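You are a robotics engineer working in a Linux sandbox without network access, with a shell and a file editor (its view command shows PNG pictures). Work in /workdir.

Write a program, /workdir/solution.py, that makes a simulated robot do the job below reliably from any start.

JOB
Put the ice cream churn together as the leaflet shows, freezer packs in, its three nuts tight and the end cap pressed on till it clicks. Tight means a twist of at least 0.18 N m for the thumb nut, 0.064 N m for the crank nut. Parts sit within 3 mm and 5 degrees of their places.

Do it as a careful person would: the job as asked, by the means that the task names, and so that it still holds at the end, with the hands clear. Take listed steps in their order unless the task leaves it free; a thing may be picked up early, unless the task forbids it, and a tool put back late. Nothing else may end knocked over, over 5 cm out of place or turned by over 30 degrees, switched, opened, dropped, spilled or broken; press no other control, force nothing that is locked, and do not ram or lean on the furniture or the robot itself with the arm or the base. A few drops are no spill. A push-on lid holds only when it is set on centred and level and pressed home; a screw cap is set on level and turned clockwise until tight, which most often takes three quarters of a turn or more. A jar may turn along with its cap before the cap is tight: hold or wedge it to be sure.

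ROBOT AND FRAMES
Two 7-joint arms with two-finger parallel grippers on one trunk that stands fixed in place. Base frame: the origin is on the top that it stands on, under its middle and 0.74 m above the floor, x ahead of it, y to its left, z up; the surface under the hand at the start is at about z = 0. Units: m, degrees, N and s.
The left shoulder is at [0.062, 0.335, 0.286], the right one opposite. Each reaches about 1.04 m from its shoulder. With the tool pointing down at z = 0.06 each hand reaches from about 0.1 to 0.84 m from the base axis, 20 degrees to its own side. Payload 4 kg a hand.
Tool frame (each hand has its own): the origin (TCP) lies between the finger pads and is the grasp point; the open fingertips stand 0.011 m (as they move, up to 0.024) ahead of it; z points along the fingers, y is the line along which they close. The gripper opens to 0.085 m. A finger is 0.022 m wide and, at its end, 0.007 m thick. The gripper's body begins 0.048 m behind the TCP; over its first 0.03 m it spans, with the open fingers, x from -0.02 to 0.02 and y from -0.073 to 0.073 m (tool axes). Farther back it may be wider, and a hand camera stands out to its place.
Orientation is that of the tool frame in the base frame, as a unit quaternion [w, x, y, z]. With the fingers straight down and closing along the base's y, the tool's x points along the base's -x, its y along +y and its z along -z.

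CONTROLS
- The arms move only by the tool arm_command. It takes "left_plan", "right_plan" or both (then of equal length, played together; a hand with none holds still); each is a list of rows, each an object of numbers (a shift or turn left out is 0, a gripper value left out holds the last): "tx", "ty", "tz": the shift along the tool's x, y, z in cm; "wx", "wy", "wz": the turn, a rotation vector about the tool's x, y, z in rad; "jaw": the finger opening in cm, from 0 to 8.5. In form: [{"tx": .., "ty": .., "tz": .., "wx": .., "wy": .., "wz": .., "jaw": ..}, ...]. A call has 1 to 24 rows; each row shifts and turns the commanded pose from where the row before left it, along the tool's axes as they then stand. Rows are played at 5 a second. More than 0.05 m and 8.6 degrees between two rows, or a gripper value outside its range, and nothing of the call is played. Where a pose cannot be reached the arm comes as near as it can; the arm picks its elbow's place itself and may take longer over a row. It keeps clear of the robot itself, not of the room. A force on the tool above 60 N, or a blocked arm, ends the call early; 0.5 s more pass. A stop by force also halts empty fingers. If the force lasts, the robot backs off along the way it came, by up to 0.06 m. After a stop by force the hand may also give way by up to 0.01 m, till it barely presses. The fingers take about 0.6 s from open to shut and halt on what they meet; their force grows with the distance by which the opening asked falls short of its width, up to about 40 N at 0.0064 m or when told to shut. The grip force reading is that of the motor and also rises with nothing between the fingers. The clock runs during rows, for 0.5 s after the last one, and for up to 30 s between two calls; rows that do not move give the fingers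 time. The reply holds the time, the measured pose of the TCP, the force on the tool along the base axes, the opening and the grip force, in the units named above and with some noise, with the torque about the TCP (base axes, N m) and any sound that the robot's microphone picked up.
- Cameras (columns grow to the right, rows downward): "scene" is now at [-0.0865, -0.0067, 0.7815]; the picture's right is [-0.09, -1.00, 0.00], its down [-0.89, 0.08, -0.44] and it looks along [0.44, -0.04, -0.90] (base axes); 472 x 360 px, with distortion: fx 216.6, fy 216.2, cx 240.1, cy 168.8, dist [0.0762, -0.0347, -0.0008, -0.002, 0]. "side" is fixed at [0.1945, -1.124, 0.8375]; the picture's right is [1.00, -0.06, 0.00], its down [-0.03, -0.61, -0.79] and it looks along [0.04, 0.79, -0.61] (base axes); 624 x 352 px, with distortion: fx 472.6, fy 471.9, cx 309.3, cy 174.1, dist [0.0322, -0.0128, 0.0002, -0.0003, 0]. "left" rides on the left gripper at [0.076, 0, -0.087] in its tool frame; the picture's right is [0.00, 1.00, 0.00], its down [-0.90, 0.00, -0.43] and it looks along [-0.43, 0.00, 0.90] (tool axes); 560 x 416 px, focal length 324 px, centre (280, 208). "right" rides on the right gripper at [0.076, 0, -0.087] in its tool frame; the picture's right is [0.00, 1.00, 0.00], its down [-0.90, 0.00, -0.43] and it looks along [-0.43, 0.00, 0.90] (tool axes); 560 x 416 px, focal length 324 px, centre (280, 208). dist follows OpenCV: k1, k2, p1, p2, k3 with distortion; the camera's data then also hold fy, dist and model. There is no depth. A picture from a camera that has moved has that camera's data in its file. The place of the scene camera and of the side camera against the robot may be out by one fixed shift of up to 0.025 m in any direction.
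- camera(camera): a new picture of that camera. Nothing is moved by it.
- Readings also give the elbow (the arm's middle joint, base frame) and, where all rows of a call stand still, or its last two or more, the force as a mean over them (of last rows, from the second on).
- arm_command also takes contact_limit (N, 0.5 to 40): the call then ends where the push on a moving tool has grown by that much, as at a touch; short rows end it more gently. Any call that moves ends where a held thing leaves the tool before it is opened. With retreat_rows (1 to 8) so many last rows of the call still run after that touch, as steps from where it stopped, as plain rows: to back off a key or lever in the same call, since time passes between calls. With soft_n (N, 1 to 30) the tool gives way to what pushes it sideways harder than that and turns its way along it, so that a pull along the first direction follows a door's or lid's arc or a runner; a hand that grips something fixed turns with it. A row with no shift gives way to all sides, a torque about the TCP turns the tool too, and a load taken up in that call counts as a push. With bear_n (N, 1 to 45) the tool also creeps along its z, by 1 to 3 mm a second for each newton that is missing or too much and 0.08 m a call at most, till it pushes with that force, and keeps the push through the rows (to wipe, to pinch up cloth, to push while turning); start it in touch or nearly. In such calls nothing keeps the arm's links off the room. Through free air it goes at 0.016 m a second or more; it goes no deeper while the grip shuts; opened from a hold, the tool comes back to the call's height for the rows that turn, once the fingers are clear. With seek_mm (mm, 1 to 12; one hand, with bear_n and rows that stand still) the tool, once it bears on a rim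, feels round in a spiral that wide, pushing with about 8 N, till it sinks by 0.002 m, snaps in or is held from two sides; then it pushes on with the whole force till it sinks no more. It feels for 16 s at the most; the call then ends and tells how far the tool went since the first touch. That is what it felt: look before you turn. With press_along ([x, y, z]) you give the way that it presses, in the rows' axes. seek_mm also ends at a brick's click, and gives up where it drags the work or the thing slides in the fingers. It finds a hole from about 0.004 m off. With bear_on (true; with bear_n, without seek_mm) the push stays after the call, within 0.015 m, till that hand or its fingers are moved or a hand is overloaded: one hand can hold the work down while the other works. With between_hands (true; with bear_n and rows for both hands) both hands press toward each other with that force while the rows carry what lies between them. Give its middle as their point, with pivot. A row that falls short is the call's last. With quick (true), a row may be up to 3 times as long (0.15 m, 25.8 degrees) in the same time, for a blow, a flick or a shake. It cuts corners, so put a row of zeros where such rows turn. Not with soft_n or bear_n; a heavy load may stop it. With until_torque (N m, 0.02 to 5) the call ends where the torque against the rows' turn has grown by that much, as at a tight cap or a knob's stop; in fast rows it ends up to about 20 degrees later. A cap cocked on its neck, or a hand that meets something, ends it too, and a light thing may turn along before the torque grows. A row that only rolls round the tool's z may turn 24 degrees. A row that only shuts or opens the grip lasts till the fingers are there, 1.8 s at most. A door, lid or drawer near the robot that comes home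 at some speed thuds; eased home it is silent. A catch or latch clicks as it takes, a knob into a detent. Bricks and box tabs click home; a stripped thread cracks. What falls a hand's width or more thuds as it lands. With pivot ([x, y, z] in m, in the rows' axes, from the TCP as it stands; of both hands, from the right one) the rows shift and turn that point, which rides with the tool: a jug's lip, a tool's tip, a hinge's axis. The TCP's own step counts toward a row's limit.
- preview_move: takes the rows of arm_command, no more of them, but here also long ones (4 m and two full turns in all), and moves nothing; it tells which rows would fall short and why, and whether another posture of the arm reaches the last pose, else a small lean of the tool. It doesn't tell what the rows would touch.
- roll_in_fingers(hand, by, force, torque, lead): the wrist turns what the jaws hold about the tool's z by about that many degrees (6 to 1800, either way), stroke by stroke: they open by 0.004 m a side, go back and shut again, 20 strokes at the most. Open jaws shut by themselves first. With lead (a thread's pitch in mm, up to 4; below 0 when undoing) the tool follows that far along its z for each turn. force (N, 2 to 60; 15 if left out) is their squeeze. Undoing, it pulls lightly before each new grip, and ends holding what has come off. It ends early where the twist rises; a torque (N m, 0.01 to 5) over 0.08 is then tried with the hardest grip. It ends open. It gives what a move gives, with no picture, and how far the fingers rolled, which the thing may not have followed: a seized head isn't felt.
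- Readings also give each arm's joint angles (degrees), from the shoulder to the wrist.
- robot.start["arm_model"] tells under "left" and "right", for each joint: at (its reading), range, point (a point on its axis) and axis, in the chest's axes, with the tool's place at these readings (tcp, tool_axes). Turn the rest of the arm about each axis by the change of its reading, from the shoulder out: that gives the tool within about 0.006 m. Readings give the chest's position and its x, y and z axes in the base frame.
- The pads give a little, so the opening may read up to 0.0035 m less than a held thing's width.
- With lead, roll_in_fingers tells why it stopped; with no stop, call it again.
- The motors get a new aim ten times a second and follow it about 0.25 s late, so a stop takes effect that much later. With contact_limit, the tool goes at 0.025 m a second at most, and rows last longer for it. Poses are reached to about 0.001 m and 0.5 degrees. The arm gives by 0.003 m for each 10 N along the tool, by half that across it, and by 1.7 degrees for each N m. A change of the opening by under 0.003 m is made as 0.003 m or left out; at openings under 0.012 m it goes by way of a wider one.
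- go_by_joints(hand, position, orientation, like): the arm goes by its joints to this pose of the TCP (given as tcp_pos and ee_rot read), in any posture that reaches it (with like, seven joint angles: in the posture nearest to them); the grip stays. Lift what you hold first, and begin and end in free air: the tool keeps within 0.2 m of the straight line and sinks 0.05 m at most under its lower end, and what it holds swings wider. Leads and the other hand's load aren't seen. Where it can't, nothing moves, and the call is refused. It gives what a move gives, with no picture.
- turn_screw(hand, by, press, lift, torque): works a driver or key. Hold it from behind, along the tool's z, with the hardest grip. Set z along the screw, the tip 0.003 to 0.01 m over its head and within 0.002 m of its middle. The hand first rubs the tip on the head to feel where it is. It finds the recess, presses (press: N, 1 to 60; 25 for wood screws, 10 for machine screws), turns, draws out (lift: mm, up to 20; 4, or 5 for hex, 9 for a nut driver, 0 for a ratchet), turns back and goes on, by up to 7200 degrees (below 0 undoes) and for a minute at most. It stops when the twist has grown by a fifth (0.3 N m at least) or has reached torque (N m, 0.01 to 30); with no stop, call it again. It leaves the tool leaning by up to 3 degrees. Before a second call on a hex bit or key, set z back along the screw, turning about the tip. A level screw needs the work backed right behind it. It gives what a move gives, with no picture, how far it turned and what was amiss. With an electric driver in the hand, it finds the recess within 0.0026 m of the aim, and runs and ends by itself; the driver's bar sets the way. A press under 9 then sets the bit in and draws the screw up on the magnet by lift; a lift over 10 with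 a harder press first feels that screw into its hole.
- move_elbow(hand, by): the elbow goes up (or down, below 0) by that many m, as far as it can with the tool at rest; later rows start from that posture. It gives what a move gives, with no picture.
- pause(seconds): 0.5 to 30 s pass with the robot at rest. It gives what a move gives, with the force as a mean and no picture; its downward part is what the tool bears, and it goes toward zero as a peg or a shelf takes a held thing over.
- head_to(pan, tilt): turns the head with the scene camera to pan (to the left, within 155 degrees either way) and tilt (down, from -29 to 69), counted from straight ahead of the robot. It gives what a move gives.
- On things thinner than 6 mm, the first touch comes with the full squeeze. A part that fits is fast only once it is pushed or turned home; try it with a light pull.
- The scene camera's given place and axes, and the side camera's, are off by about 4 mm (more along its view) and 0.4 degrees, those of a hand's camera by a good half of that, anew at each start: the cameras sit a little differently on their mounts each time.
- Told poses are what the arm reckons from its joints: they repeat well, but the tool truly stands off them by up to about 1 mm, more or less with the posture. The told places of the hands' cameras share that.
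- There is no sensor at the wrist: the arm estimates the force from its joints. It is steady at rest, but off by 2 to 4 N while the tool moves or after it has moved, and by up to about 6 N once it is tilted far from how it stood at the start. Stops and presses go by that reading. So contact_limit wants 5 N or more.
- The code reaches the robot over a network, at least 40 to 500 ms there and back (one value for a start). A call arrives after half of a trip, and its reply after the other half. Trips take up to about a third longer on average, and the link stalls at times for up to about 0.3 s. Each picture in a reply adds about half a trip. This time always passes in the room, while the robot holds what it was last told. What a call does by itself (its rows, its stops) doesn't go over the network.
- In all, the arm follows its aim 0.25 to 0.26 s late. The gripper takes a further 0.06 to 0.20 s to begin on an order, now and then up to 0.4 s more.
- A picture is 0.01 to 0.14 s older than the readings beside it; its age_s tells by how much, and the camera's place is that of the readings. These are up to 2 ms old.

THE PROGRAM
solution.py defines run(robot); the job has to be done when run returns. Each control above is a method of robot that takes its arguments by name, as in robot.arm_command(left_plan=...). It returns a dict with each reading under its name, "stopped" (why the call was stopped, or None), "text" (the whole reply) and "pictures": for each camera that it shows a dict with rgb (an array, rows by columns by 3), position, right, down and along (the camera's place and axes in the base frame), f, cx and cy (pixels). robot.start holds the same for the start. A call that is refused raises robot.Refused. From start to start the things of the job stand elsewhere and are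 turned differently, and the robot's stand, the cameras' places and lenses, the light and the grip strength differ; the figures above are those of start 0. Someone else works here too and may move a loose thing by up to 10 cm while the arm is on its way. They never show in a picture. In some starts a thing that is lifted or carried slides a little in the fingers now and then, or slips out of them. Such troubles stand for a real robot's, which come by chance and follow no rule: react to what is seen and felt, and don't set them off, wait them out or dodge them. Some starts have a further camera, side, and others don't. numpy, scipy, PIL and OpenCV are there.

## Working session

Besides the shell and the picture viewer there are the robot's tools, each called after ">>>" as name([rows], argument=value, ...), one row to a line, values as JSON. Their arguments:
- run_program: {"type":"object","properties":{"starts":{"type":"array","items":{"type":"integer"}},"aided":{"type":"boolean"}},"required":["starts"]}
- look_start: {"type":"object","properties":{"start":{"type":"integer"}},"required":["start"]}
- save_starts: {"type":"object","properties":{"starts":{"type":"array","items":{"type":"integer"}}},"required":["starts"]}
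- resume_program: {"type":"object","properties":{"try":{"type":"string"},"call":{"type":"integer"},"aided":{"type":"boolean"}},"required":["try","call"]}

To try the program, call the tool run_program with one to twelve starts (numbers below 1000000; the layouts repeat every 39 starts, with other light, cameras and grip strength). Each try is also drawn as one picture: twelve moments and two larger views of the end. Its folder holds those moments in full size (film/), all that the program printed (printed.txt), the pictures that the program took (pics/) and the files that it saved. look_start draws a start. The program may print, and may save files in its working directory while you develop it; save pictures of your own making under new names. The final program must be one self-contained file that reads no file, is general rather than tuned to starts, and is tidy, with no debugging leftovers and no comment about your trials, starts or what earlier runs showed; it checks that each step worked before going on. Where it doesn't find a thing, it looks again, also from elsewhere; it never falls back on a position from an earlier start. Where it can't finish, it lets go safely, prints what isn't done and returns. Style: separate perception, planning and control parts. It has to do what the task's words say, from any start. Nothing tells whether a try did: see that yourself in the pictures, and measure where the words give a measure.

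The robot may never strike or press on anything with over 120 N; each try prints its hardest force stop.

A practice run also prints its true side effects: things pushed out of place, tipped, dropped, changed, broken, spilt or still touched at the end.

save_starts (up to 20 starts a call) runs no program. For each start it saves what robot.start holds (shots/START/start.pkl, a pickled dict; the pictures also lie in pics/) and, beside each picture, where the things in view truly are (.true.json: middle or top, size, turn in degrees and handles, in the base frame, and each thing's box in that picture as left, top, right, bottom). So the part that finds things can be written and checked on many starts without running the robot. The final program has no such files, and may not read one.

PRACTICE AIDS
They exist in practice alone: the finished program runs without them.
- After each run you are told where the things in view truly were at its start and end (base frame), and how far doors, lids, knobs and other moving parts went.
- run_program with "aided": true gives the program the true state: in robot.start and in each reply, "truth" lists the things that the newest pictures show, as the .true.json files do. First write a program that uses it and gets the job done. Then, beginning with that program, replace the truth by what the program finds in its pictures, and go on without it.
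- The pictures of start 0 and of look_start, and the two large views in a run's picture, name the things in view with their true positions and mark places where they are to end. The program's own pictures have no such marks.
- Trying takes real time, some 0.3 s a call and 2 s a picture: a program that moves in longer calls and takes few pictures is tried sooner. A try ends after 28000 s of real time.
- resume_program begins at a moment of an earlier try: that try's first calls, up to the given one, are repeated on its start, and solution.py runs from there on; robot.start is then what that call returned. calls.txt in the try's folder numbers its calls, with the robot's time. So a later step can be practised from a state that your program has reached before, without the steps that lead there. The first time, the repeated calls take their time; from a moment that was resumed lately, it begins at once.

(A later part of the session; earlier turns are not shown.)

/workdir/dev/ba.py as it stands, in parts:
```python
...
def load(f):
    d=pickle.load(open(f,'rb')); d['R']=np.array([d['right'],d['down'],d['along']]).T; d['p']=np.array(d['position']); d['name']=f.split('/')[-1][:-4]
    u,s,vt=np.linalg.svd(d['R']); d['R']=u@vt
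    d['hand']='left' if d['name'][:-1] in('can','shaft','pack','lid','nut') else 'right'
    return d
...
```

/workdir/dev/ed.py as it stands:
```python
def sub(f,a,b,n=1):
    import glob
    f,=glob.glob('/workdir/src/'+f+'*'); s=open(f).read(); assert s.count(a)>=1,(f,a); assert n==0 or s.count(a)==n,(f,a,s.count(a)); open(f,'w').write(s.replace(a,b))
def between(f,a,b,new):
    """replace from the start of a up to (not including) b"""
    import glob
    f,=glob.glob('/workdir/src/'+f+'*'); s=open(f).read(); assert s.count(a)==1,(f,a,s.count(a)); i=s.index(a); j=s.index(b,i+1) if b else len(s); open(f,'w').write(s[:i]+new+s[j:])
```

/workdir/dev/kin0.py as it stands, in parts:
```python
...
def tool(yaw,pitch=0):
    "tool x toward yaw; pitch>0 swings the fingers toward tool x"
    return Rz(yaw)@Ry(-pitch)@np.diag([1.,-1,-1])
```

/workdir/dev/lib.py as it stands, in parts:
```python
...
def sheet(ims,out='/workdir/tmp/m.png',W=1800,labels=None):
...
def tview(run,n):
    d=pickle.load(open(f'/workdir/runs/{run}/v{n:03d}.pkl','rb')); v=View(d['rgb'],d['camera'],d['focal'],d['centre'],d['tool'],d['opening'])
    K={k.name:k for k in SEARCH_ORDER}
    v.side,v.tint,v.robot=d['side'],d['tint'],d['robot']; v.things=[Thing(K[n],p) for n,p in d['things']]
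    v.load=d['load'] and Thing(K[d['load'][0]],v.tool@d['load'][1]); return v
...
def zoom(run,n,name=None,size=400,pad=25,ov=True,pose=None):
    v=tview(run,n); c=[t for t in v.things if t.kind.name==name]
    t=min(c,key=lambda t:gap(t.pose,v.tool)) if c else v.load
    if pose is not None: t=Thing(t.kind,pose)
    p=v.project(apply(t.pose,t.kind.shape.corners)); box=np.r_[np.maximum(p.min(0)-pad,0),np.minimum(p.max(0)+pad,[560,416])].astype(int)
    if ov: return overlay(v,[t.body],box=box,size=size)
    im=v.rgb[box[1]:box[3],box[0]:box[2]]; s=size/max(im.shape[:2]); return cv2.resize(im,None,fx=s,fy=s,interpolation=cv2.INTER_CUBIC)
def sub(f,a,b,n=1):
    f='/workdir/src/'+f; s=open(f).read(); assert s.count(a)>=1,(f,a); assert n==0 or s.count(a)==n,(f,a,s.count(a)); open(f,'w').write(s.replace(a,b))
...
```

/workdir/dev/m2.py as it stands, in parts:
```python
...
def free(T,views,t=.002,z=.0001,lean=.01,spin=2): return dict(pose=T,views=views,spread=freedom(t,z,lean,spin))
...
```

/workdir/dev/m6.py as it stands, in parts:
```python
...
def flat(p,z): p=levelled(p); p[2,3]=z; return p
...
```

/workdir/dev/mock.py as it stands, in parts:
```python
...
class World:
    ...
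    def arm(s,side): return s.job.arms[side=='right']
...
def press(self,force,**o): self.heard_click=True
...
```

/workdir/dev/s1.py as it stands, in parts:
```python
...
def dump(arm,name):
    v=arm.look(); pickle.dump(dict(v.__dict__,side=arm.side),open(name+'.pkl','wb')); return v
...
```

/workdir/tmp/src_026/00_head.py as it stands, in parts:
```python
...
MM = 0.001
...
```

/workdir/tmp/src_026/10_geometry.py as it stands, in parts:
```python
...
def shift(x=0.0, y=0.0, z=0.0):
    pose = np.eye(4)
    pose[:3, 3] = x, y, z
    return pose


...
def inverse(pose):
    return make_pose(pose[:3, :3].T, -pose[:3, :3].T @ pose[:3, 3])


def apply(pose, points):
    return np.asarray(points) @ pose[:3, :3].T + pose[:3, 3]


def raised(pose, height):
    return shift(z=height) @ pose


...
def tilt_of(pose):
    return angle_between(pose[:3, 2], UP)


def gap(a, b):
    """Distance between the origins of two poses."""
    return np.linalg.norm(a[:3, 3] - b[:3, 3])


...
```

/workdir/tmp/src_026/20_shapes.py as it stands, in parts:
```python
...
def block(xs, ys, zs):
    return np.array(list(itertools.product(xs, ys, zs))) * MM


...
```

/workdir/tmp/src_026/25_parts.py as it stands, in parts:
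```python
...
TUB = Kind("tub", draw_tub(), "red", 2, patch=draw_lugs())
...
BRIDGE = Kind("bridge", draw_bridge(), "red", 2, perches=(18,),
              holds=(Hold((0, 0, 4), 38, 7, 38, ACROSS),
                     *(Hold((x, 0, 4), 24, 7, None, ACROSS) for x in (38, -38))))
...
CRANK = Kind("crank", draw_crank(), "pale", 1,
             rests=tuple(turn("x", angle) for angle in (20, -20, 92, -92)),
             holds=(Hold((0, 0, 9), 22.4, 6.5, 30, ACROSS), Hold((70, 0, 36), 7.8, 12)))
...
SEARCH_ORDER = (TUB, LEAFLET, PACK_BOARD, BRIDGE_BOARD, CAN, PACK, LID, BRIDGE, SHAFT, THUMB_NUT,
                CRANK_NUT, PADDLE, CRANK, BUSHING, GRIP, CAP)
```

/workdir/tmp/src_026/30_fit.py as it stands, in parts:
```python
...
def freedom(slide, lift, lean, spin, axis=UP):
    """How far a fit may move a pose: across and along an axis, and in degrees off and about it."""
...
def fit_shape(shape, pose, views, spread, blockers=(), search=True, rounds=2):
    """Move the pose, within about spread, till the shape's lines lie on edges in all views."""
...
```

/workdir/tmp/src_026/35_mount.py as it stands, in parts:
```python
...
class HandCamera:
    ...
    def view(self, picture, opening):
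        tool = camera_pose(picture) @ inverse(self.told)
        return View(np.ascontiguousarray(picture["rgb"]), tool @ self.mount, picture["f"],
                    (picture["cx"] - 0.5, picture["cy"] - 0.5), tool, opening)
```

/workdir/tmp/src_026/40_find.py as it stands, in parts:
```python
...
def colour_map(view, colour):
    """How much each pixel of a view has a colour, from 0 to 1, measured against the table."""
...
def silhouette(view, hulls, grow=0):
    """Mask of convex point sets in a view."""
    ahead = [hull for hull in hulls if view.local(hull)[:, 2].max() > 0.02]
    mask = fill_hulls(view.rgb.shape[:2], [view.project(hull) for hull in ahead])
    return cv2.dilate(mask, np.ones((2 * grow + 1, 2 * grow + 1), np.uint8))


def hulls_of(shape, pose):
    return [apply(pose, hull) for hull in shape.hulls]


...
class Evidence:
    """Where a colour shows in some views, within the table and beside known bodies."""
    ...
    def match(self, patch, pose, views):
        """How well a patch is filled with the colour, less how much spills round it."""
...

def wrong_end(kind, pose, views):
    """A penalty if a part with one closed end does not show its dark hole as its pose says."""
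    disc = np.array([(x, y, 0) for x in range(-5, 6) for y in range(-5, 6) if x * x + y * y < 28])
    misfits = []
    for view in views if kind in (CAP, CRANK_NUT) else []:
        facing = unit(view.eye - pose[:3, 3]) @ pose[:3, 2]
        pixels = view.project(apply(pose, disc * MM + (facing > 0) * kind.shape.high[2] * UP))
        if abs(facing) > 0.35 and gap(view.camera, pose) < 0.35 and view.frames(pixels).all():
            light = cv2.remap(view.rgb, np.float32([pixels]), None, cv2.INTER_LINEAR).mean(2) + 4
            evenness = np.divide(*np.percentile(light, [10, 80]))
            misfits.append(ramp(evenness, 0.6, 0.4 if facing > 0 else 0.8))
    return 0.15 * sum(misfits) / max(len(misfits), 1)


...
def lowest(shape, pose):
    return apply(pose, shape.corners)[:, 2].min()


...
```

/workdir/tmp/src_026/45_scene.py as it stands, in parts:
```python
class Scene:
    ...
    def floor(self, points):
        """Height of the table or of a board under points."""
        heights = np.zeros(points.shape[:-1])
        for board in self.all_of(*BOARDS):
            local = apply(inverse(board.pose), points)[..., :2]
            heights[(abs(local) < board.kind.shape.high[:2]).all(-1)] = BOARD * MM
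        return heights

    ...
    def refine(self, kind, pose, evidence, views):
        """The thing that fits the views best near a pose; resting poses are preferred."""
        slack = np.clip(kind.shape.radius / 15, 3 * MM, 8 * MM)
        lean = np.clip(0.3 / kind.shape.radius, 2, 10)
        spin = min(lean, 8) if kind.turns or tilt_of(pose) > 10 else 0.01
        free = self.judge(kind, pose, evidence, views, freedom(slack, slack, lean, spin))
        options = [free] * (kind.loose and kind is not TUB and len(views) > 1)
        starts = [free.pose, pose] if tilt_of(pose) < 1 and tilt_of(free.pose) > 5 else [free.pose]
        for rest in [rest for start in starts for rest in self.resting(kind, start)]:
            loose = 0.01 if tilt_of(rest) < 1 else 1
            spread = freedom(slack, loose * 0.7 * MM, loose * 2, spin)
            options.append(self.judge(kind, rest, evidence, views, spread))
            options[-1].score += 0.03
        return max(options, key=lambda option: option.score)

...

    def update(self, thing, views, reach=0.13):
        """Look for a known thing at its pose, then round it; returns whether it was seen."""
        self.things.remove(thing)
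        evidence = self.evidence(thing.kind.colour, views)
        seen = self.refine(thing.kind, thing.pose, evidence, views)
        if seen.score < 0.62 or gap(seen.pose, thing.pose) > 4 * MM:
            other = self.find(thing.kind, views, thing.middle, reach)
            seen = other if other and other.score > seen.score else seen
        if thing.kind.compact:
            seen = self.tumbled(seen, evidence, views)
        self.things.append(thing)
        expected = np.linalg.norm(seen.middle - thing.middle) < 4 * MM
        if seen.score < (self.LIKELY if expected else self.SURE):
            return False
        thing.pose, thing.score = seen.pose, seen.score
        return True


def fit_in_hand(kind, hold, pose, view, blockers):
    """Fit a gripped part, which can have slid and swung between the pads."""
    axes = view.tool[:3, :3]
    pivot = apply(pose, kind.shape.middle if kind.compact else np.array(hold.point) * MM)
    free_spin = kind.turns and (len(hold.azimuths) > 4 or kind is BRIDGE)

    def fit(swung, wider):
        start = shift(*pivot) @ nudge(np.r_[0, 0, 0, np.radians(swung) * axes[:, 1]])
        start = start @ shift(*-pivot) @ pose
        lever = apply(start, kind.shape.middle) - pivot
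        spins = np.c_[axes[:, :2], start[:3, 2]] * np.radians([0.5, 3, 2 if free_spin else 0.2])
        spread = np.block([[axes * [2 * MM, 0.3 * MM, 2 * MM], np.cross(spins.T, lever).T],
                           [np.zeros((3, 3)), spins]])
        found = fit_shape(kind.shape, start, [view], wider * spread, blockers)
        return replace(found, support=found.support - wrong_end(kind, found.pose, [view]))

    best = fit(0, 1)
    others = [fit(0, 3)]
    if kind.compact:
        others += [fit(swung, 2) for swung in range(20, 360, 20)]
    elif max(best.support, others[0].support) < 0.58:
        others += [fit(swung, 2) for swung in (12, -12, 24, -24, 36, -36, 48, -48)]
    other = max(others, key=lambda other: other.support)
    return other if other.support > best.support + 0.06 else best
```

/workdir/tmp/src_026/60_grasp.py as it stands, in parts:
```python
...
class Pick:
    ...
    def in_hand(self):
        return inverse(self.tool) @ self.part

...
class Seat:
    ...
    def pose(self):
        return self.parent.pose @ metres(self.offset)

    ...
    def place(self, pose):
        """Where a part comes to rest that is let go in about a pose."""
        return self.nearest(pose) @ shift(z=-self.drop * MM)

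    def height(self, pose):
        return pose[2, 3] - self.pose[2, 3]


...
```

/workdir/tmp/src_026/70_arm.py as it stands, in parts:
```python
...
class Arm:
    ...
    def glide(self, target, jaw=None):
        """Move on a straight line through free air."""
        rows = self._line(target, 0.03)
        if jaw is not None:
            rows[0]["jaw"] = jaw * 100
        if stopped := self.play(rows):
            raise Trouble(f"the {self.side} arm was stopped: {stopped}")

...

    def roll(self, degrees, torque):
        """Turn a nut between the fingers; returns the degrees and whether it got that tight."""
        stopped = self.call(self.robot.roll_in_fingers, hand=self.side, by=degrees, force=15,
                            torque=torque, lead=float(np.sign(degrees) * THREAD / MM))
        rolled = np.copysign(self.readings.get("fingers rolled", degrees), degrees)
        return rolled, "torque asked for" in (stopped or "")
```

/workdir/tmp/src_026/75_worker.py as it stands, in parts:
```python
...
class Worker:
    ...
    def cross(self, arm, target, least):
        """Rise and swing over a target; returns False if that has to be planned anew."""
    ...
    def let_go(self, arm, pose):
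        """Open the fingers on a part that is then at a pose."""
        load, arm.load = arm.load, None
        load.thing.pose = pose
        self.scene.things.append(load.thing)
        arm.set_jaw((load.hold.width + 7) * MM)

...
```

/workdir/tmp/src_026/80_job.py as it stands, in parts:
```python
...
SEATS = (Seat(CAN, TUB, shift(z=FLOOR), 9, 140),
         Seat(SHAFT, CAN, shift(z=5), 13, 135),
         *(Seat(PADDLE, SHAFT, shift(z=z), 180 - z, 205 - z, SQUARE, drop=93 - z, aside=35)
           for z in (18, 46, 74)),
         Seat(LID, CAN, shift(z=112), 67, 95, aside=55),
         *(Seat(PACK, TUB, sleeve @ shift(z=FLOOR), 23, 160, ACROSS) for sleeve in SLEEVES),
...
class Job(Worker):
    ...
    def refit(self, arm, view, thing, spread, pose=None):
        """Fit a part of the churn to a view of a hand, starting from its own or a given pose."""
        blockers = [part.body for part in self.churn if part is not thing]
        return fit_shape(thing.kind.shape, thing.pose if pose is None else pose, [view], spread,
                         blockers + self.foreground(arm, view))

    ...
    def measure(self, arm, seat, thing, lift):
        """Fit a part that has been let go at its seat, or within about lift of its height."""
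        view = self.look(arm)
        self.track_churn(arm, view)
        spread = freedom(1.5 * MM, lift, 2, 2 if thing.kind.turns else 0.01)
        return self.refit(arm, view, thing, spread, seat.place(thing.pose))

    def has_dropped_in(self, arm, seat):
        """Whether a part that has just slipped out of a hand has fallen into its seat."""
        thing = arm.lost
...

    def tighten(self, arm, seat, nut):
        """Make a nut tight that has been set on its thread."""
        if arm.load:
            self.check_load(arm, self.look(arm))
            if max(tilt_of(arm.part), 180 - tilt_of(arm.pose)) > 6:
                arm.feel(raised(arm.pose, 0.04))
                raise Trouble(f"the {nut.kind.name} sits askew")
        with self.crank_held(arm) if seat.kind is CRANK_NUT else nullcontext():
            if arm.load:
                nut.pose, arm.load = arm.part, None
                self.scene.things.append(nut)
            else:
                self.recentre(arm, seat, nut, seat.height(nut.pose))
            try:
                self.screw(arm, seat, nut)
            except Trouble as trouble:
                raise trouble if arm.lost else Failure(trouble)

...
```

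View /workdir/tmp/m.png

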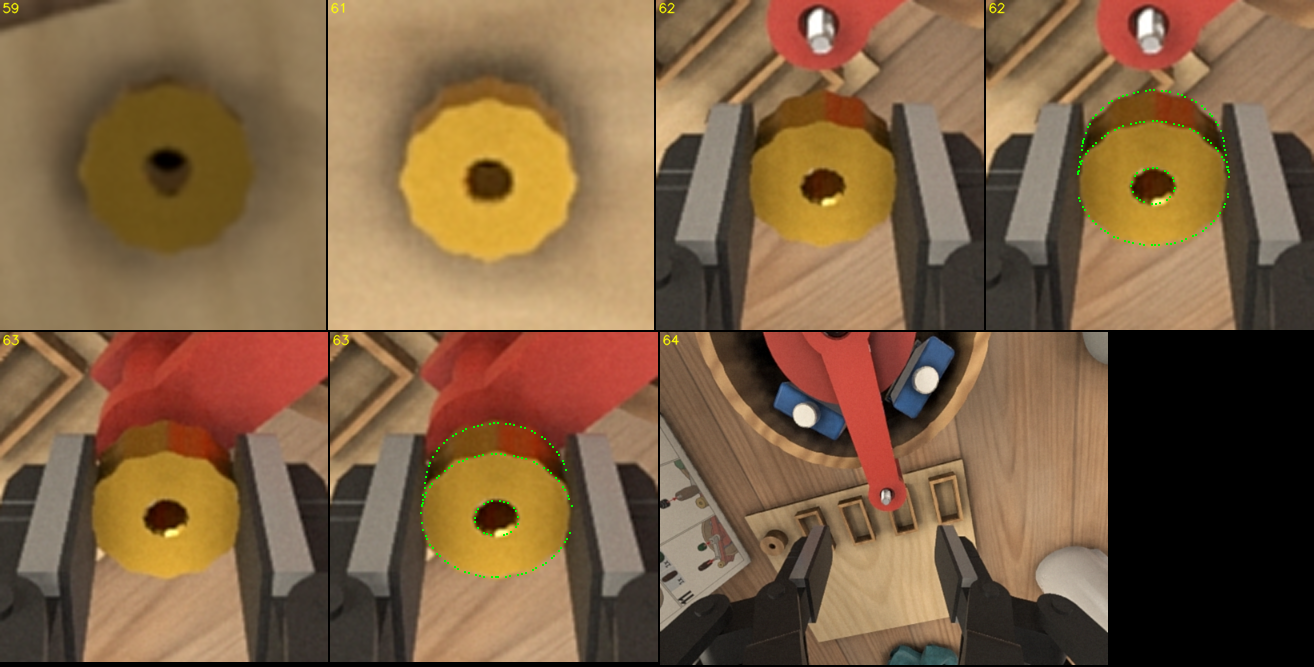

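```bash
cd /workdir; for s in 108 109 115 116; do echo "== $s"; grep -B7 -A4 "missed its grip" runs/026_start$s/log.txt | grep -v "refit\|measure" | cut -c1-150; done; echo; awk '/^== step/{st=$3} st==15' runs/026_start114/log.txt | grep -v "refit.*\(tub\|can\|bridge\)\|contact_limit" | cut -c1-170; echo;  grep -B32 "paddle does not go" runs/026_start108/log.txt | grep -v "refit.*\(tub\|can\|bridge\)\|contact_limit" | cut -c1-170
```

```text
== 108
== step 4 paddle call 85 t 192 real 374 rss 210
  plan right [372.9 -303.3 22.0] pitch 0 hold 0 cost 0.81 final 0.4s
  update v22 paddle True [0.2 -0.2 -0.0][-0.0 -0.0 -0.1] tilt 2.41e-05 score 0.724
  plan right [373.1 -303.6 22.0] pitch 0 hold 0 cost 0.731 final 0.3s
  TROUBLE 95 v22 the right hand missed its grip
  close right w 31.9
== step 4 paddle call 95 t 210 real 387 rss 210
  plan right [373.1 -303.6 22.0] pitch 0 hold 0 cost 0.82 final 0.3s
  update v23 paddle True [-54.3 -1.1 0.0][0.0 -0.0 6.9] tilt 0.000174 score 0.754
== 109
== step 4 paddle call 85 t 204 real 381 rss 210
  plan right [340.8 -309.3 22.0] pitch 0 hold 0 cost 1.39 final 0.4s
  update v22 paddle True [-0.8 -0.2 0.0][0.0 -0.0 0.0] tilt 0.000195 score 0.768
  plan right [340.0 -309.5 22.0] pitch 0 hold 0 cost 1.37 final 0.3s
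  TROUBLE 95 v22 the right hand missed its grip
  close right w 32.1
== step 4 paddle call 95 t 224 real 394 rss 210
  plan right [340.0 -309.5 22.0] pitch 0 hold 0 cost 1.46 final 0.4s
  update v23 paddle True [52.4 -38.2 -0.0][-0.0 0.0 -2.5] tilt 0.000158 score 0.815
== 115
== step 3 paddle call 67 t 156 real 325 rss 209
  plan left [344.8 -209.0 22.0] pitch 0 hold 0 cost 0.718 final 0.6s
  update v19 paddle True [-4.4 -0.3 -0.0][0.0 -0.0 -0.4] tilt 0.000297 score 0.666
  plan left [340.5 -209.4 22.0] pitch 0 hold 0 cost 0.712 final 0.3s
  TROUBLE 77 v19 the left hand missed its grip
  close left w 32
== step 3 paddle call 77 t 174 real 339 rss 209
  plan left [340.5 -209.4 22.0] pitch 0 hold 0 cost 0.801 final 0.6s
  update v20 paddle True [61.5 9.9 -0.0][0.0 0.0 -1.6] tilt 0.00024 score 0.813
--
== step 5 paddle call 118 t 247 real 415 rss 209
  plan right [471.0 -380.9 18.0] pitch 0 hold 0 cost 1.61 final 0.2s
  update v28 paddle True [-1.8 -1.5 -0.3][-1.3 -1.7 0.1] tilt 11 score 0.716
  update v29 paddle True [-2.5 1.0 -5.4][-1.3 -1.3 0.1] tilt 10.8 score 0.663
  plan right [468.2 -379.5 12.6] pitch 0 hold 0 cost 0.96 final 0.2s
  # 130 arm_ r {'contact_limit': 7} F [-0.2 0.0 2.9]  stopped in row 5 (right hand): the force on the tool changed by as much as was asked; the comman
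  TROUBLE 131 v29 the right hand missed its grip
  close right w 31.6
== step 5 paddle call 131 t 275 real 440 rss 209
  plan right [468.2 -379.5 12.6] pitch 0 hold 0 cost 1.04 final 0.2s
  update v30 paddle True [-5.6 -6.3 4.1][-6.1 10.6 1.6] tilt 7.8 score 0.683
== 116
== step 3 paddle call 65 t 146 real 335 rss 211
  plan left [223.6 -319.6 22.0] pitch 0 hold 0 cost 0.757 final 0.5s
  update v19 paddle True [-1.6 -0.1 0.0][-0.0 -0.0 0.2] tilt 0.000187 score 0.771
  update v20 paddle True [-0.1 0.2 -0.0][0.0 -0.0 -0.1] tilt 0.000178 score 0.784
  plan left [221.9 -319.6 22.0] pitch 0 hold 0 cost 0.751 final 0.2s
  TROUBLE 78 v20 the left hand missed its grip
  close left w 31.9
== step 3 paddle call 78 t 168 real 350 rss 211
  plan left [221.9 -319.6 22.0] pitch 0 hold 0 cost 0.851 final 0.5s
  update v21 paddle True [52.5 24.6 0.0][-0.0 0.0 1.8] tilt 0.000207 score 0.775

== step 15 crank call 459 t 1411 real 1980 rss 253
  plan right [329.2 -427.8 40.0] pitch 0 hold 0 cost 1.48 final 0.3s
  update v84 crank True [-0.8 -1.4 -0.0][0.0 -0.0 0.3] tilt 0.000325 score 0.779
  update v85 crank True [1.3 0.9 2.8][-0.2 -2.1 -0.2] tilt 2.15 score 0.728
  plan right [328.5 -428.2 42.1] pitch 0 hold 0 cost 1.07 final 0.2s
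  close right w 22.1
  grip 471 w 22.1 [-0.3 0.1 0.4][-0.0 -0.0 -0.1]
  inhand v86 [0.7 -0.1 -1.3][0.1 1.5 0.0] sup 0.684 243
    refit v86 shaft [0.3 -0.1 0.0][0.0 0.0 0.8] sup 0.702 73
  lower False short 6.02 [0.1 1.3 6.0][0.6 0.2 -0.1]
  press 9 False [-0.2 -0.8 -2.1][-0.5 -0.2 -0.3] [-0.7 1.7 4.5]
  lower False short 3.91 [-0.1 0.2 3.9][0.1 -0.2 -0.3]
  inhand v87 [0.8 -0.1 -1.0][0.1 2.5 0.0] sup 0.668 252
    refit v87 shaft [-0.0 -1.0 0.0][0.0 0.0 -1.0] sup 0.72 77
  lower False short 12 [-0.6 2.1 12.0][0.3 0.1 0.4]
  press 9 False [0.0 -0.3 -7.1][-0.2 -0.0 0.3] [-1.7 6.1 1.2]
  lower False short 4.85 [-0.8 1.9 4.9][0.4 0.1 0.3]
  inhand v88 [-0.1 -0.1 0.3][-0.0 2.6 -0.0] sup 0.651 252
    refit v88 shaft [-0.6 0.7 -0.0][-0.0 -0.0 1.9] sup 0.703 79
  lower False short 7.1 [-0.0 1.6 7.1][0.5 0.1 0.0]
  press 9 False [0.2 0.0 -2.4][-0.1 -0.2 0.2] [-0.8 3.2 4.9]
  lower False short 4.7 [0.2 1.5 4.7][0.3 -0.0 -0.2]
  TROUBLE 504 v88 the crank does not go into its place
  inhand v89 [-1.2 -0.2 1.4][-0.1 1.6 -0.1] sup 0.68 250
== step 15 crank call 511 t 1520 real 2197 rss 253
  plan right [390.0 -580.0 32.0] pitch 0 hold 0 cost 0.595 final 0.2s
  update v90 crank True [-1.5 -1.3 0.0][-0.0 -0.0 -0.4] tilt 0.000446 score 0.775
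  plan right [388.4 -581.1 32.0] pitch 0 hold 0 cost 0.535 final 0.2s
  close right w 22.1
  grip 517 w 22.1 [0.0 -0.2 -0.2][-0.3 -0.2 0.4]
  inhand v91 [-0.0 0.0 -1.4][0.0 1.4 0.1] sup 0.704 230
    refit v91 shaft [0.0 0.2 0.0][-0.0 0.0 -0.5] sup 0.738 73
  lower True short 1.62 [0.3 0.5 1.6][-0.1 -0.2 0.2]
    refit v92 shaft [-0.6 1.4 -0.0][-0.0 -0.0 -0.7] sup 0.669 67
    refit v92 crank [0.4 -1.1 0.3][0.3 0.3 0.3] sup 0.698 287
  measure v92 crank [0.4 -0.5 2.7][2.7 0.9 1.0] sup 0.729 290

  plan left [185.7 -328.7 20.9] pitch -20 hold 0 cost 4.39 final 0.2s
  update v27 paddle True [0.6 2.5 0.4][2.2 -0.4 0.5] tilt 14.7 score 0.802
  update v28 paddle True [0.4 1.6 -0.0][1.2 -0.2 0.2] tilt 14.5 score 0.788
  plan left [186.0 -327.5 20.9] pitch -20 hold 0 cost 4.21 final 0.2s
  close left w 18
  grip 129 w 18 [0.3 0.2 0.7][0.1 -0.1 -0.3]
  inhand v29 [0.1 -0.2 -0.2][0.6 1.8 0.0] sup 0.571 408
    refit v29 shaft [-0.3 -0.2 0.0][-0.0 -0.0 -0.4] sup 0.63 130
  lower False short 52.7 [0.3 0.5 52.7][0.2 0.1 -0.1]
  inhand v30 [-1.2 0.0 -0.2][0.4 4.8 0.0] sup 0.597 403
    refit v30 shaft [-1.0 0.1 0.0][-0.0 -0.0 -2.5] sup 0.543 134
  lower False short 69.9 [0.7 -0.0 69.9][0.0 -0.1 -0.0]
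  # 144 arm_ l {'bear_n': 9, 'seek_mm': 3} F [1.4 -1.4 -0.3]  the left tool went since the first touch: [-0.0005, 0.0024, -0.0064]|stopped in row 10 (left hand): it sank 
  press 9 False [-0.9 2.0 -4.4][-0.7 -0.5 1.8] [1.6 -1.3 -1.0]
  lower False short 62.3 [0.9 0.8 62.3][-0.5 -0.9 1.8]
  inhand v31 [-0.2 0.1 0.7][-0.0 2.4 0.1] sup 0.604 410
    refit v31 shaft [-0.7 -0.1 0.0][0.0 -0.0 2.3] sup 0.604 134
  lower False short 70 [1.9 0.1 70.0][-0.1 -0.4 -0.3]
  # 154 arm_ l {'bear_n': 9, 'seek_mm': 6} F [1.2 -0.2 -0.6]  the left tool went since the first touch: [0.0002, 0.0007, -0.0059]|stopped in row 10 (left hand): it sank a
  press 9 False [0.6 0.1 -4.8][0.2 -0.7 0.1] [1.5 -0.8 -2.0]
  lower False short 61.9 [3.2 0.9 61.9][0.1 -1.5 -0.2]
  TROUBLE 157 v31 the paddle does not go into its place
```

```bash
cd /workdir/dev; export OMP_NUM_THREADS=1 OPENBLAS_NUM_THREADS=1; cat > c3.py <<'EOF'
from lib import *
import re,collections
D=collections.defaultdict(list); U=collections.defaultdict(list)
for f in sorted(glob.glob('/workdir/runs/0*/log.txt')):
    run=f.split('/')[-2]
    if run[:3]<'018': continue
    first=False
    for l in open(f):
        if l.startswith('== step'): name=' '.join(l.split(' call')[0].split()[3:])
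        if l.startswith('  plan') and '[' in l: pl=l
        if l.startswith('  update'): up=l
        if l.startswith('  grip '): first=True
        if l.startswith('  inhand') and first:
            first=False
            if 'pitch 0 ' in pl and 'final' in pl and float(up.split('tilt ')[1].split()[0])<0.5:
                D[name].append([float(x) for x in re.findall(r'-?\d+\.\d+',l)[:7]]); U[name].append((run,int(up.split()[1][1:]),int(l.split()[1][1:])))
np.set_printoptions(precision=2)
for k,v in D.items(): v=np.array(v); print(f'{k:13s}',len(v),np.median(v,0),'sd',v.std(0)[[0,2,4]])
pickle.dump(dict(U),open('/workdir/tmp/flat.pkl','wb'))
R=U['crank'][:4]
ims=[]
for run,a,b in R:
    ims+= [zoom(run,b,None,420,15,ov=False),zoom(run,b,None,420,15,ov=True)]
sheet(ims,W=1700)
EOF
python c3.py
```

```text
can           35 [-0.1 -0.8 -0.1  0.1  0.   0.   0.8] sd [0.6  1.   0.18]
shaft         34 [ 0.15  0.05 -0.25  0.    0.    0.    0.73] sd [0.37 0.47 0.19]
paddle        78 [-0.1   0.   -0.1   0.    1.4   0.    0.68] sd [0.47 0.91 0.24]
freezer pack  112 [-0.3   0.    0.    0.    0.1   0.    0.74] sd [0.55 0.49 0.21]
bridge        21 [ 0.9   0.   -0.7   0.    0.2   0.    0.73] sd [0.44 0.35 0.22]
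thumb nut     56 [-0.55  0.    0.5   0.   -0.3   0.    0.77] sd [0.43 0.4  0.41]
bushing       15 [ 0.2   0.   -0.4   0.   -0.5   0.    0.72] sd [0.46 0.4  0.71]
crank grip    21 [ 0.3  0.  -0.7  0.   0.   0.   0.7] sd [0.43 0.45 0.18]
crank nut     23 [ 0.1   0.   -0.2   0.   -0.3   0.    0.73] sd [0.42 0.46 0.31]
end cap       25 [ 0.3   0.   -0.7   0.   -0.6   0.    0.74] sd [0.5  0.96 0.9 ]
crank         13 [ 0.   0.  -0.6  0.   1.1  0.1  0.7] sd [0.42 0.55 1.44]
lid           20 [ 0.1   0.   -0.4   0.   -0.1   0.    0.68] sd [0.22 0.41 0.19]
```

View /workdir/tmp/m.png

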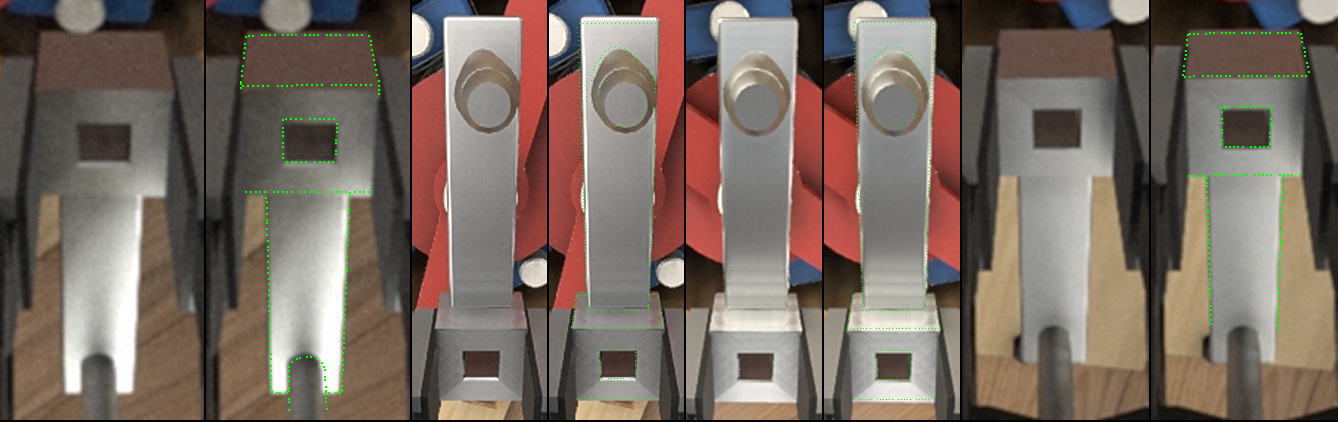

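```bash
cd /workdir/dev; export OMP_NUM_THREADS=1 OPENBLAS_NUM_THREADS=1; cat > c4.py <<'EOF'
from lib import *
import re,collections
U=pickle.load(open('/workdir/tmp/flat.pkl','rb'))
def fit(kind,hold,pose,view,blockers,wider,pitch):
    axes = view.tool[:3, :3]; pivot = apply(pose, kind.shape.middle if kind.compact else np.array(hold.point) * MM)
    lever = apply(pose, kind.shape.middle) - pivot
    spins = np.c_[axes[:, :2], pose[:3, 2]] * np.radians([0.5, pitch, 0.2])
    spread = np.block([[axes * [2 * MM, 0.3 * MM, 2 * MM], np.cross(spins.T, lever).T],[np.zeros((3, 3)), spins]])
    f=fit_shape(kind.shape, pose, [view], wider * spread, blockers)
    d=inverse(view.tool)@f.pose@inverse(inverse(view.tool)@pose); p=apply(inverse(view.tool),pose[:3,3])
    return [np.degrees(Rotation.from_matrix(d[:3,:3]).as_rotvec()[1]),*((apply(d,p)-p)[[0,2]]/MM),f.support]
np.set_printoptions(precision=2)
for name in ('paddle','crank'):
    out=[]
    for run,a,b in U[name][:40]+([('026_start108',0,29),('026_start108',0,30)] if name=='paddle' else [('026_start114',0,86),('026_start114',0,87),('019_start92',0,88),('018_start43',0,78)]):
        v=tview(run,b); t=v.load; near=[x.body for x in v.things if gap(x.pose,v.tool)<0.3]
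        out.append(np.r_[fit(t.kind,t.kind.holds[0],t.pose,v,near,1,0.7),fit(t.kind,t.kind.holds[0],t.pose,v,near,1,3),fit(t.kind,t.kind.holds[0],t.pose,v,near,3,3)])
    out=np.array(out); print(name); print(np.median(out,0)); print(out.std(0)); print('gain',np.sort(out[:,11]-out[:,3])[-8:]); print(out[-4:])
EOF
python c4.py; cd ..; echo "large in-hand changes:"; for f in runs/0{18,19,26}*/log.txt; do awk -v f=${f:5:13} '/^== step/{st=$4" "$5} /^  plan/{pl=$0; sub(/.*pitch/,"pitch",pl); sub(/cost.*/,"",pl)} /^  inhand/{s=$0; gsub(/[\[\]]/," ",s); split(s,a," "); if (a[7]>3.2||a[7]<-3.2) print f,st,pl,$0}' $f; done | cut -c1-130
```

```text
paddle
[ 0.55  0.3  -0.34  0.67  1.43  0.44 -0.16  0.68  1.55  0.52 -0.2   0.68]
[0.12 0.49 1.06 0.04 0.56 0.5  1.01 0.04 1.05 0.48 1.3  0.04]
gain [0.03 0.03 0.03 0.03 0.04 0.04 0.05 0.08]
[[ 0.44 -0.74 -3.21  0.69  0.93 -0.73 -2.99  0.7   0.83 -0.38 -3.67  0.7 ]
 [ 0.53  0.24 -0.04  0.69  1.19  0.29  0.17  0.69  1.19  0.26  0.24  0.7 ]
 [ 0.38  0.38 -0.67  0.54  1.77  0.79 -0.45  0.57  7.04  1.36 -1.28  0.62]
 [ 0.13 -0.11  0.23  0.59  4.77  0.62 -1.    0.6   5.37  0.59 -0.74  0.61]]
crank
[ 0.4  -0.33 -0.33  0.7   1.17  0.21 -0.59  0.7   2.38  1.44 -1.24  0.69]
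[0.3  0.44 0.73 0.04 1.5  0.67 0.52 0.04 1.63 1.17 1.27 0.04]
gain [-0.    0.    0.    0.    0.01  0.01  0.02  0.03]
[[ 0.81  0.17 -0.59  0.67  1.51  0.91 -1.34  0.68  1.56  0.84 -1.24  0.69]
 [ 0.58 -1.58  1.85  0.64  2.51  1.24 -1.02  0.67  2.74  1.68 -1.56  0.67]
 [ 0.4  -0.05 -0.62  0.7   3.87  1.37 -0.59  0.7   2.38  2.92 -3.66  0.67]
 [ 0.32 -0.86 -0.05  0.64  4.16  1.19 -0.52  0.63  4.92  1.68 -0.86  0.62]]
large in-hand changes:
018_start43/l crank call pitch 0 hold 0    inhand v78 [0.5 0.1 -0.5][0.0 4.2 0.1] sup 0.628 236
018_start43/l end cap pitch 10 hold 0    inhand v96 [-2.2 -0.0 -1.7][-0.0 5.2 0.0] sup 0.606 125
018_start43/l end cap pitch 0 hold 0    inhand v98 [-0.6 0.0 -2.5][0.0 3.8 -0.0] sup 0.597 122
018_start44/l freezer pack pitch 75 hold 2    inhand v41 [-0.9 -0.0 1.4][0.0 5.2 -0.0] sup 0.62 372
018_start46/l crank grip pitch -60 hold 0    inhand v87 [-0.2 -1.6 1.6][0.7 7.4 -0.0] sup 0.554 133
018_start48/l bushing call pitch -52 hold 0    inhand v89 [0.2 0.1 1.0][-0.3 3.3 0.0] sup 0.686 133
018_start48/l crank grip pitch 0 hold 0    inhand v100 [0.3 0.0 -0.1][0.2 -3.4 0.0] sup 0.724 196
018_start55/l end cap pitch 20 hold 0    inhand v105 [1.5 0.1 -0.4][0.2 4.5 -0.0] sup 0.8 117
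018_start60/l paddle call pitch -20 hold 0    inhand v27 [-0.4 0.0 -1.7][0.1 4.7 0.0] sup 0.65 403
019_start84/l paddle call pitch -10 hold 0    inhand v26 [2.8 -0.0 3.2][-0.1 4.5 -0.1] sup 0.573 405
019_start89/l freezer pack pitch -60 hold 0    inhand v50 [-0.4 0.2 2.8][-0.3 -18.4 -0.7] sup 0.621 363
019_start89/l bridge call pitch 0 hold 0    inhand v56 [-0.1 0.0 0.2][0.0 -4.2 0.6] sup 0.755 352
019_start92/l paddle call pitch -30 hold 0    inhand v26 [0.3 0.0 0.6][-0.1 3.3 0.1] sup 0.648 457
019_start92/l crank call pitch 0 hold 0    inhand v88 [0.8 0.0 -0.6][-0.0 3.9 -0.1] sup 0.698 242
026_start104/ paddle call pitch -20 hold 0    inhand v28 [-1.1 0.0 -0.4][0.1 4.5 0.0] sup 0.664 414
026_start108/ paddle call pitch -20 hold 0    inhand v30 [-1.2 0.0 -0.2][0.4 4.8 0.0] sup 0.597 403
026_start108/ paddle call pitch -20 hold 0    inhand v32 [0.7 0.1 1.1][-0.1 -3.8 0.0] sup 0.63 413
026_start115/ crank call pitch 0 hold 0    inhand v82 [0.6 0.0 -0.6][0.0 3.7 0.1] sup 0.653 215
```

```bash
cd /workdir/dev; export OMP_NUM_THREADS=1 OPENBLAS_NUM_THREADS=1; cat > e4.py <<'EOF'
from ed import *
sub('45','''        options = [free] * (kind.loose and kind is not TUB and len(views) > 1)
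''','''        low = lowest(kind.shape, free.pose)
        propped = low > -3 * MM and (tilt_of(free.pose) > 4 or low > self.floor(free.middle) + 0.004)
        options = [free] if propped and kind.loose and kind is not TUB and len(views) > 1 else []
''')
sub('45','''        propped = low > -3 * MM and (tilt_of(free.pose) > 4 or low > self.floor(free.middle) + 0.004)''',
'''        propped = low > (-3 * MM if tilt_of(free.pose) > 4 else self.floor(free.middle) + 4 * MM)''')
sub('45','''    free_spin = kind.turns and (len(hold.azimuths) > 4 or kind is BRIDGE)
''','''    free_spin = kind.turns and (len(hold.azimuths) > 4 or kind is BRIDGE)
    angles = np.radians([0.5, 0.8 if kind is CRANK else 3, 2 if free_spin else 0.2])
''')
sub('45','''start[:3, 2]] * np.radians([0.5, 3, 2 if free_spin else 0.2])''','''start[:3, 2]] * angles''')
sub('45','''    def update(self, thing, views, reach=0.13):''','''    def shows(self, kind, pose, view):
        """Whether a view has the colour of a kind where it would be at a pose."""
        evidence = Evidence(kind.colour, [view], [], self.grid, np.ones_like(self.table))
        inside = silhouette(view, hulls_of(kind.patch, pose)) * evidence.open[view]
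        return (evidence.colour[view] * inside).sum() > 0.3 * inside.sum()

    def update(self, thing, views, reach=0.13):''')
EOF
python e4.py; grep -ln "stock(" *.py; cat > c5.py <<'EOF'
from lib import *
import re,collections
D=collections.defaultdict(list)
for f in sorted(glob.glob('/workdir/runs/0*/log.txt')):
    run=f.split('/')[-2]
    if run[:3]<'019': continue
    for l in open(f):
        m=re.match(r'  measure v(\d+) (thumb nut|crank nut|end cap) \[(.*?)\].*sup (\S+)',l)
        if m:
            v=tview(run,int(m[1])); kind=next(k for k in SEARCH_ORDER if k.name==m[2])
            seats=[replace(s,parent=next(t for t in v.things if t.kind is s.carrier)) for s in SEATS if s.kind is kind]
            pose=min(seats,key=lambda s:gap(s.pose,v.tool)).pose; d=np.array(m[3].split(),float); pose=shift(*d*MM)@pose
            inside=silhouette(v,hulls_of(kind.patch,pose))>0
            D[m[2]].append((round(float(colour_map(v,kind.colour)[inside].mean()),2),float(d[2]),float(m[4])))
for k,v in D.items(): print(k,' '.join(f'{a}/{b}/{c:.2f}' for a,b,c in sorted(v)))
EOF
python c5.py
```

```text
f1.py
thumb nut 0.0/-10.4/0.66 0.0/-10.4/0.67 0.0/-10.4/0.68 0.0/-10.3/0.64 0.0/-10.2/0.67 0.0/-10.1/0.68 0.0/-10.0/0.66 0.0/-9.9/0.66 0.0/-9.9/0.66 0.0/-9.8/0.68 0.0/-9.7/0.68 0.0/-9.6/0.67 0.72/-0.5/0.82 0.8/-0.2/0.81 0.82/-1.8/0.77 0.82/-0.2/0.80 0.83/-0.9/0.72 0.84/-1.2/0.75 0.84/-0.9/0.81 0.85/-1.1/0.76 0.85/-0.7/0.78 0.85/-0.7/0.81 0.86/-1.3/0.75 0.86/-0.1/0.73 0.86/-0.1/0.76 0.86/-0.0/0.71 0.87/-1.2/0.81 0.87/-0.8/0.75 0.87/-0.8/0.78 0.87/-0.7/0.73 0.87/-0.5/0.80 0.87/-0.4/0.75 0.88/-0.9/0.77 0.88/-0.8/0.81 0.88/-0.5/0.83 0.88/-0.4/0.80 0.88/-0.4/0.81 0.88/-0.2/0.75 0.88/0.1/0.79 0.88/0.2/0.70 0.89/-0.8/0.81 0.89/-0.5/0.82 0.89/-0.4/0.79 0.9/-0.5/0.77 0.92/0.1/0.78
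crank nut 0.81/1.4/0.75 0.83/1.0/0.77 0.84/0.8/0.71 0.84/1.4/0.71 0.85/0.7/0.70 0.85/1.9/0.81 0.86/-0.1/0.73 0.86/0.4/0.69 0.86/1.7/0.80 0.87/0.9/0.75 0.87/1.6/0.78 0.88/1.2/0.73 0.9/0.6/0.67 0.9/1.1/0.76 0.92/1.0/0.74 0.93/2.1/0.76
end cap 0.2/3.9/0.64 0.32/1.1/0.76 0.37/1.3/0.81 0.37/2.4/0.78 0.45/1.7/0.79 0.48/0.7/0.69 0.49/1.5/0.67 0.52/2.8/0.82 0.54/1.9/0.66 0.55/1.1/0.75 0.56/1.6/0.83 0.63/1.2/0.68 0.65/0.5/0.75 0.65/1.6/0.67 0.65/1.8/0.81 0.67/1.8/0.81 0.68/1.6/0.73 0.7/1.9/0.78 0.71/2.2/0.69 0.72/2.8/0.76 0.73/1.2/0.84 0.74/3.3/0.80
```

```bash
cd /workdir/dev; export OMP_NUM_THREADS=1 OPENBLAS_NUM_THREADS=1; cat > e5.py <<'EOF'
from ed import *
s=open('../src/45_scene.py').read(); a=s.index('    def shows('); b=s.index('    def update('); open('../src/45_scene.py','w').write(s[:a]+s[b:])
sub('40','''def wrong_end(''','''def colour_share(kind, pose, view):
    """The share of a kind's outline at a pose that has its colour in a view."""
    inside = silhouette(view, hulls_of(kind.patch, pose))
    return (colour_map(view, kind.colour) * inside).sum() / max(inside.sum(), 1)


def wrong_end(''')
sub('80','''        spread = freedom(1.5 * MM, lift, 2, 2 if thing.kind.turns else 0.01)
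        return self.refit(arm, view, thing, spread, seat.place(thing.pose))
''','''        spread = freedom(1.5 * MM, lift, 2, 2 if thing.kind.turns else 0.01)
        fit = self.refit(arm, view, thing, spread, seat.place(thing.pose))
        absent = seat.fastened and colour_share(thing.kind, fit.pose, view) < 0.15
        return replace(fit, support=0) if absent or seat.height(fit.pose) < -5 * MM else fit
''')
sub('70','''    def roll(self, degrees, torque):''','''    def twist_on(self):
        """Turn the nut in the hand back and then half a turn on, under a light push."""
        step = -0.14 * self.load.in_hand[:3, 2]
        rows = [dict(zip(("wx", "wy", "wz"), (sign * step).tolist()))
                for sign in [-1] * 11 + [1] * 22]
        self.press(5, rows, pivot=self.load.in_hand[:3, 3].tolist())

    def roll(self, degrees, torque):''')
sub('80','''                nut.pose, arm.load = arm.part, None
                self.scene.things.append(nut)
''','''                self.start_thread(arm)
''')
sub('80','''    def tighten(self, arm, seat, nut):''','''    def start_thread(self, arm):
        """Make the nut in a hand take hold before the fingers first open."""
        before = arm.pose
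        arm.twist_on()
        self.let_go(arm, arm.part)
        arm.glide(raised(before, arm.pose[2, 3] - before[2, 3]))

    def tighten(self, arm, seat, nut):''')
EOF
python e5.py; cat f1.py | head -40; grep -n "bear_n\|def roll_in\|def arm_command" mock.py
```

```text
from c3 import *
KN={'churn tub':TUB,'cream can':CAN,'dasher shaft':SHAFT,'paddle':PADDLE,'can lid':LID,'freezer pack':PACK,'bridge':BRIDGE,'thumb nut':THUMB_NUT,'bushing':BUSHING,'crank':CRANK,'crank grip':GRIP}
def robot_hulls(s,v):
    d=pickle.load(open(f'/workdir/shots/{s}/start.pkl','rb')); H=list(MAST)
    for h in('left','right'):
        K=Kinematics(d['arm_model'][h],d['chest position']); H.append(rod(K.shoulder*[1,1,0],K.shoulder+[0,0,.06],0.056))
    return H+[h for b in gripper_bodies(v) for h in hulls_of(*b)]
def load(s):
    vs=prep(survey(s))
    for v in vs: v.robot=robot_hulls(s,v)
    return vs
def cmp(s,t):
    T=[x for x in ALLT[s] if KN[x['name']] is t.kind]
    if not T: return ''
    x=min(T,key=lambda x:np.linalg.norm(t.middle-x['centre'])); e=(t.middle-x['centre'])*1000
    tl=x['tilt']; ye=wrap(yaw_of(t.pose)-x['yaw'],360/t.kind.turns) if t.kind.turns and tl<20 else 0
    bad=np.linalg.norm(e)>4 or abs(tilt_of(t.pose)-tl)>8 or abs(ye)>5
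    if t.kind is THUMB_NUT and np.linalg.norm(e)>30: return ''
    return f"{'BAD' if bad else 'ok'} e{e.round(1)} tilt{tl} ye{ye:.0f}"
if __name__=='__main__':
    verbose='-v' in sys.argv
    for s in [int(a) for a in sys.argv[1:] if a!='-v'] or sorted(SURV):
        vs=load(s); sc=Scene(); t00=time.time(); sc.outline_table(vs); low=[]
        sc.stock(vs)
        for kind in SEARCH_ORDER:
            if len(sc.all_of(kind))<kind.count: print(s,kind.name,'NONE')
        for t in sc.things:
            c=cmp(s,t); low.append(f'{t.score:.2f}'[1:])
            if verbose or 'BAD' in c or t.score<0.55: print(s,t.kind.name,t.middle.round(3),f'tilt {tilt_of(t.pose):.0f} yaw {yaw_of(t.pose):.0f}',c,round(t.score,2))
        print(s,f'{time.time()-t00:.0f}s',*low)
        pickle.dump([(t.kind.name,t.pose) for t in sc.things],open(f'/workdir/tmp/found{s}.pkl','wb'))
61:    def arm_command(s,left_plan=None,right_plan=None,**o):
```

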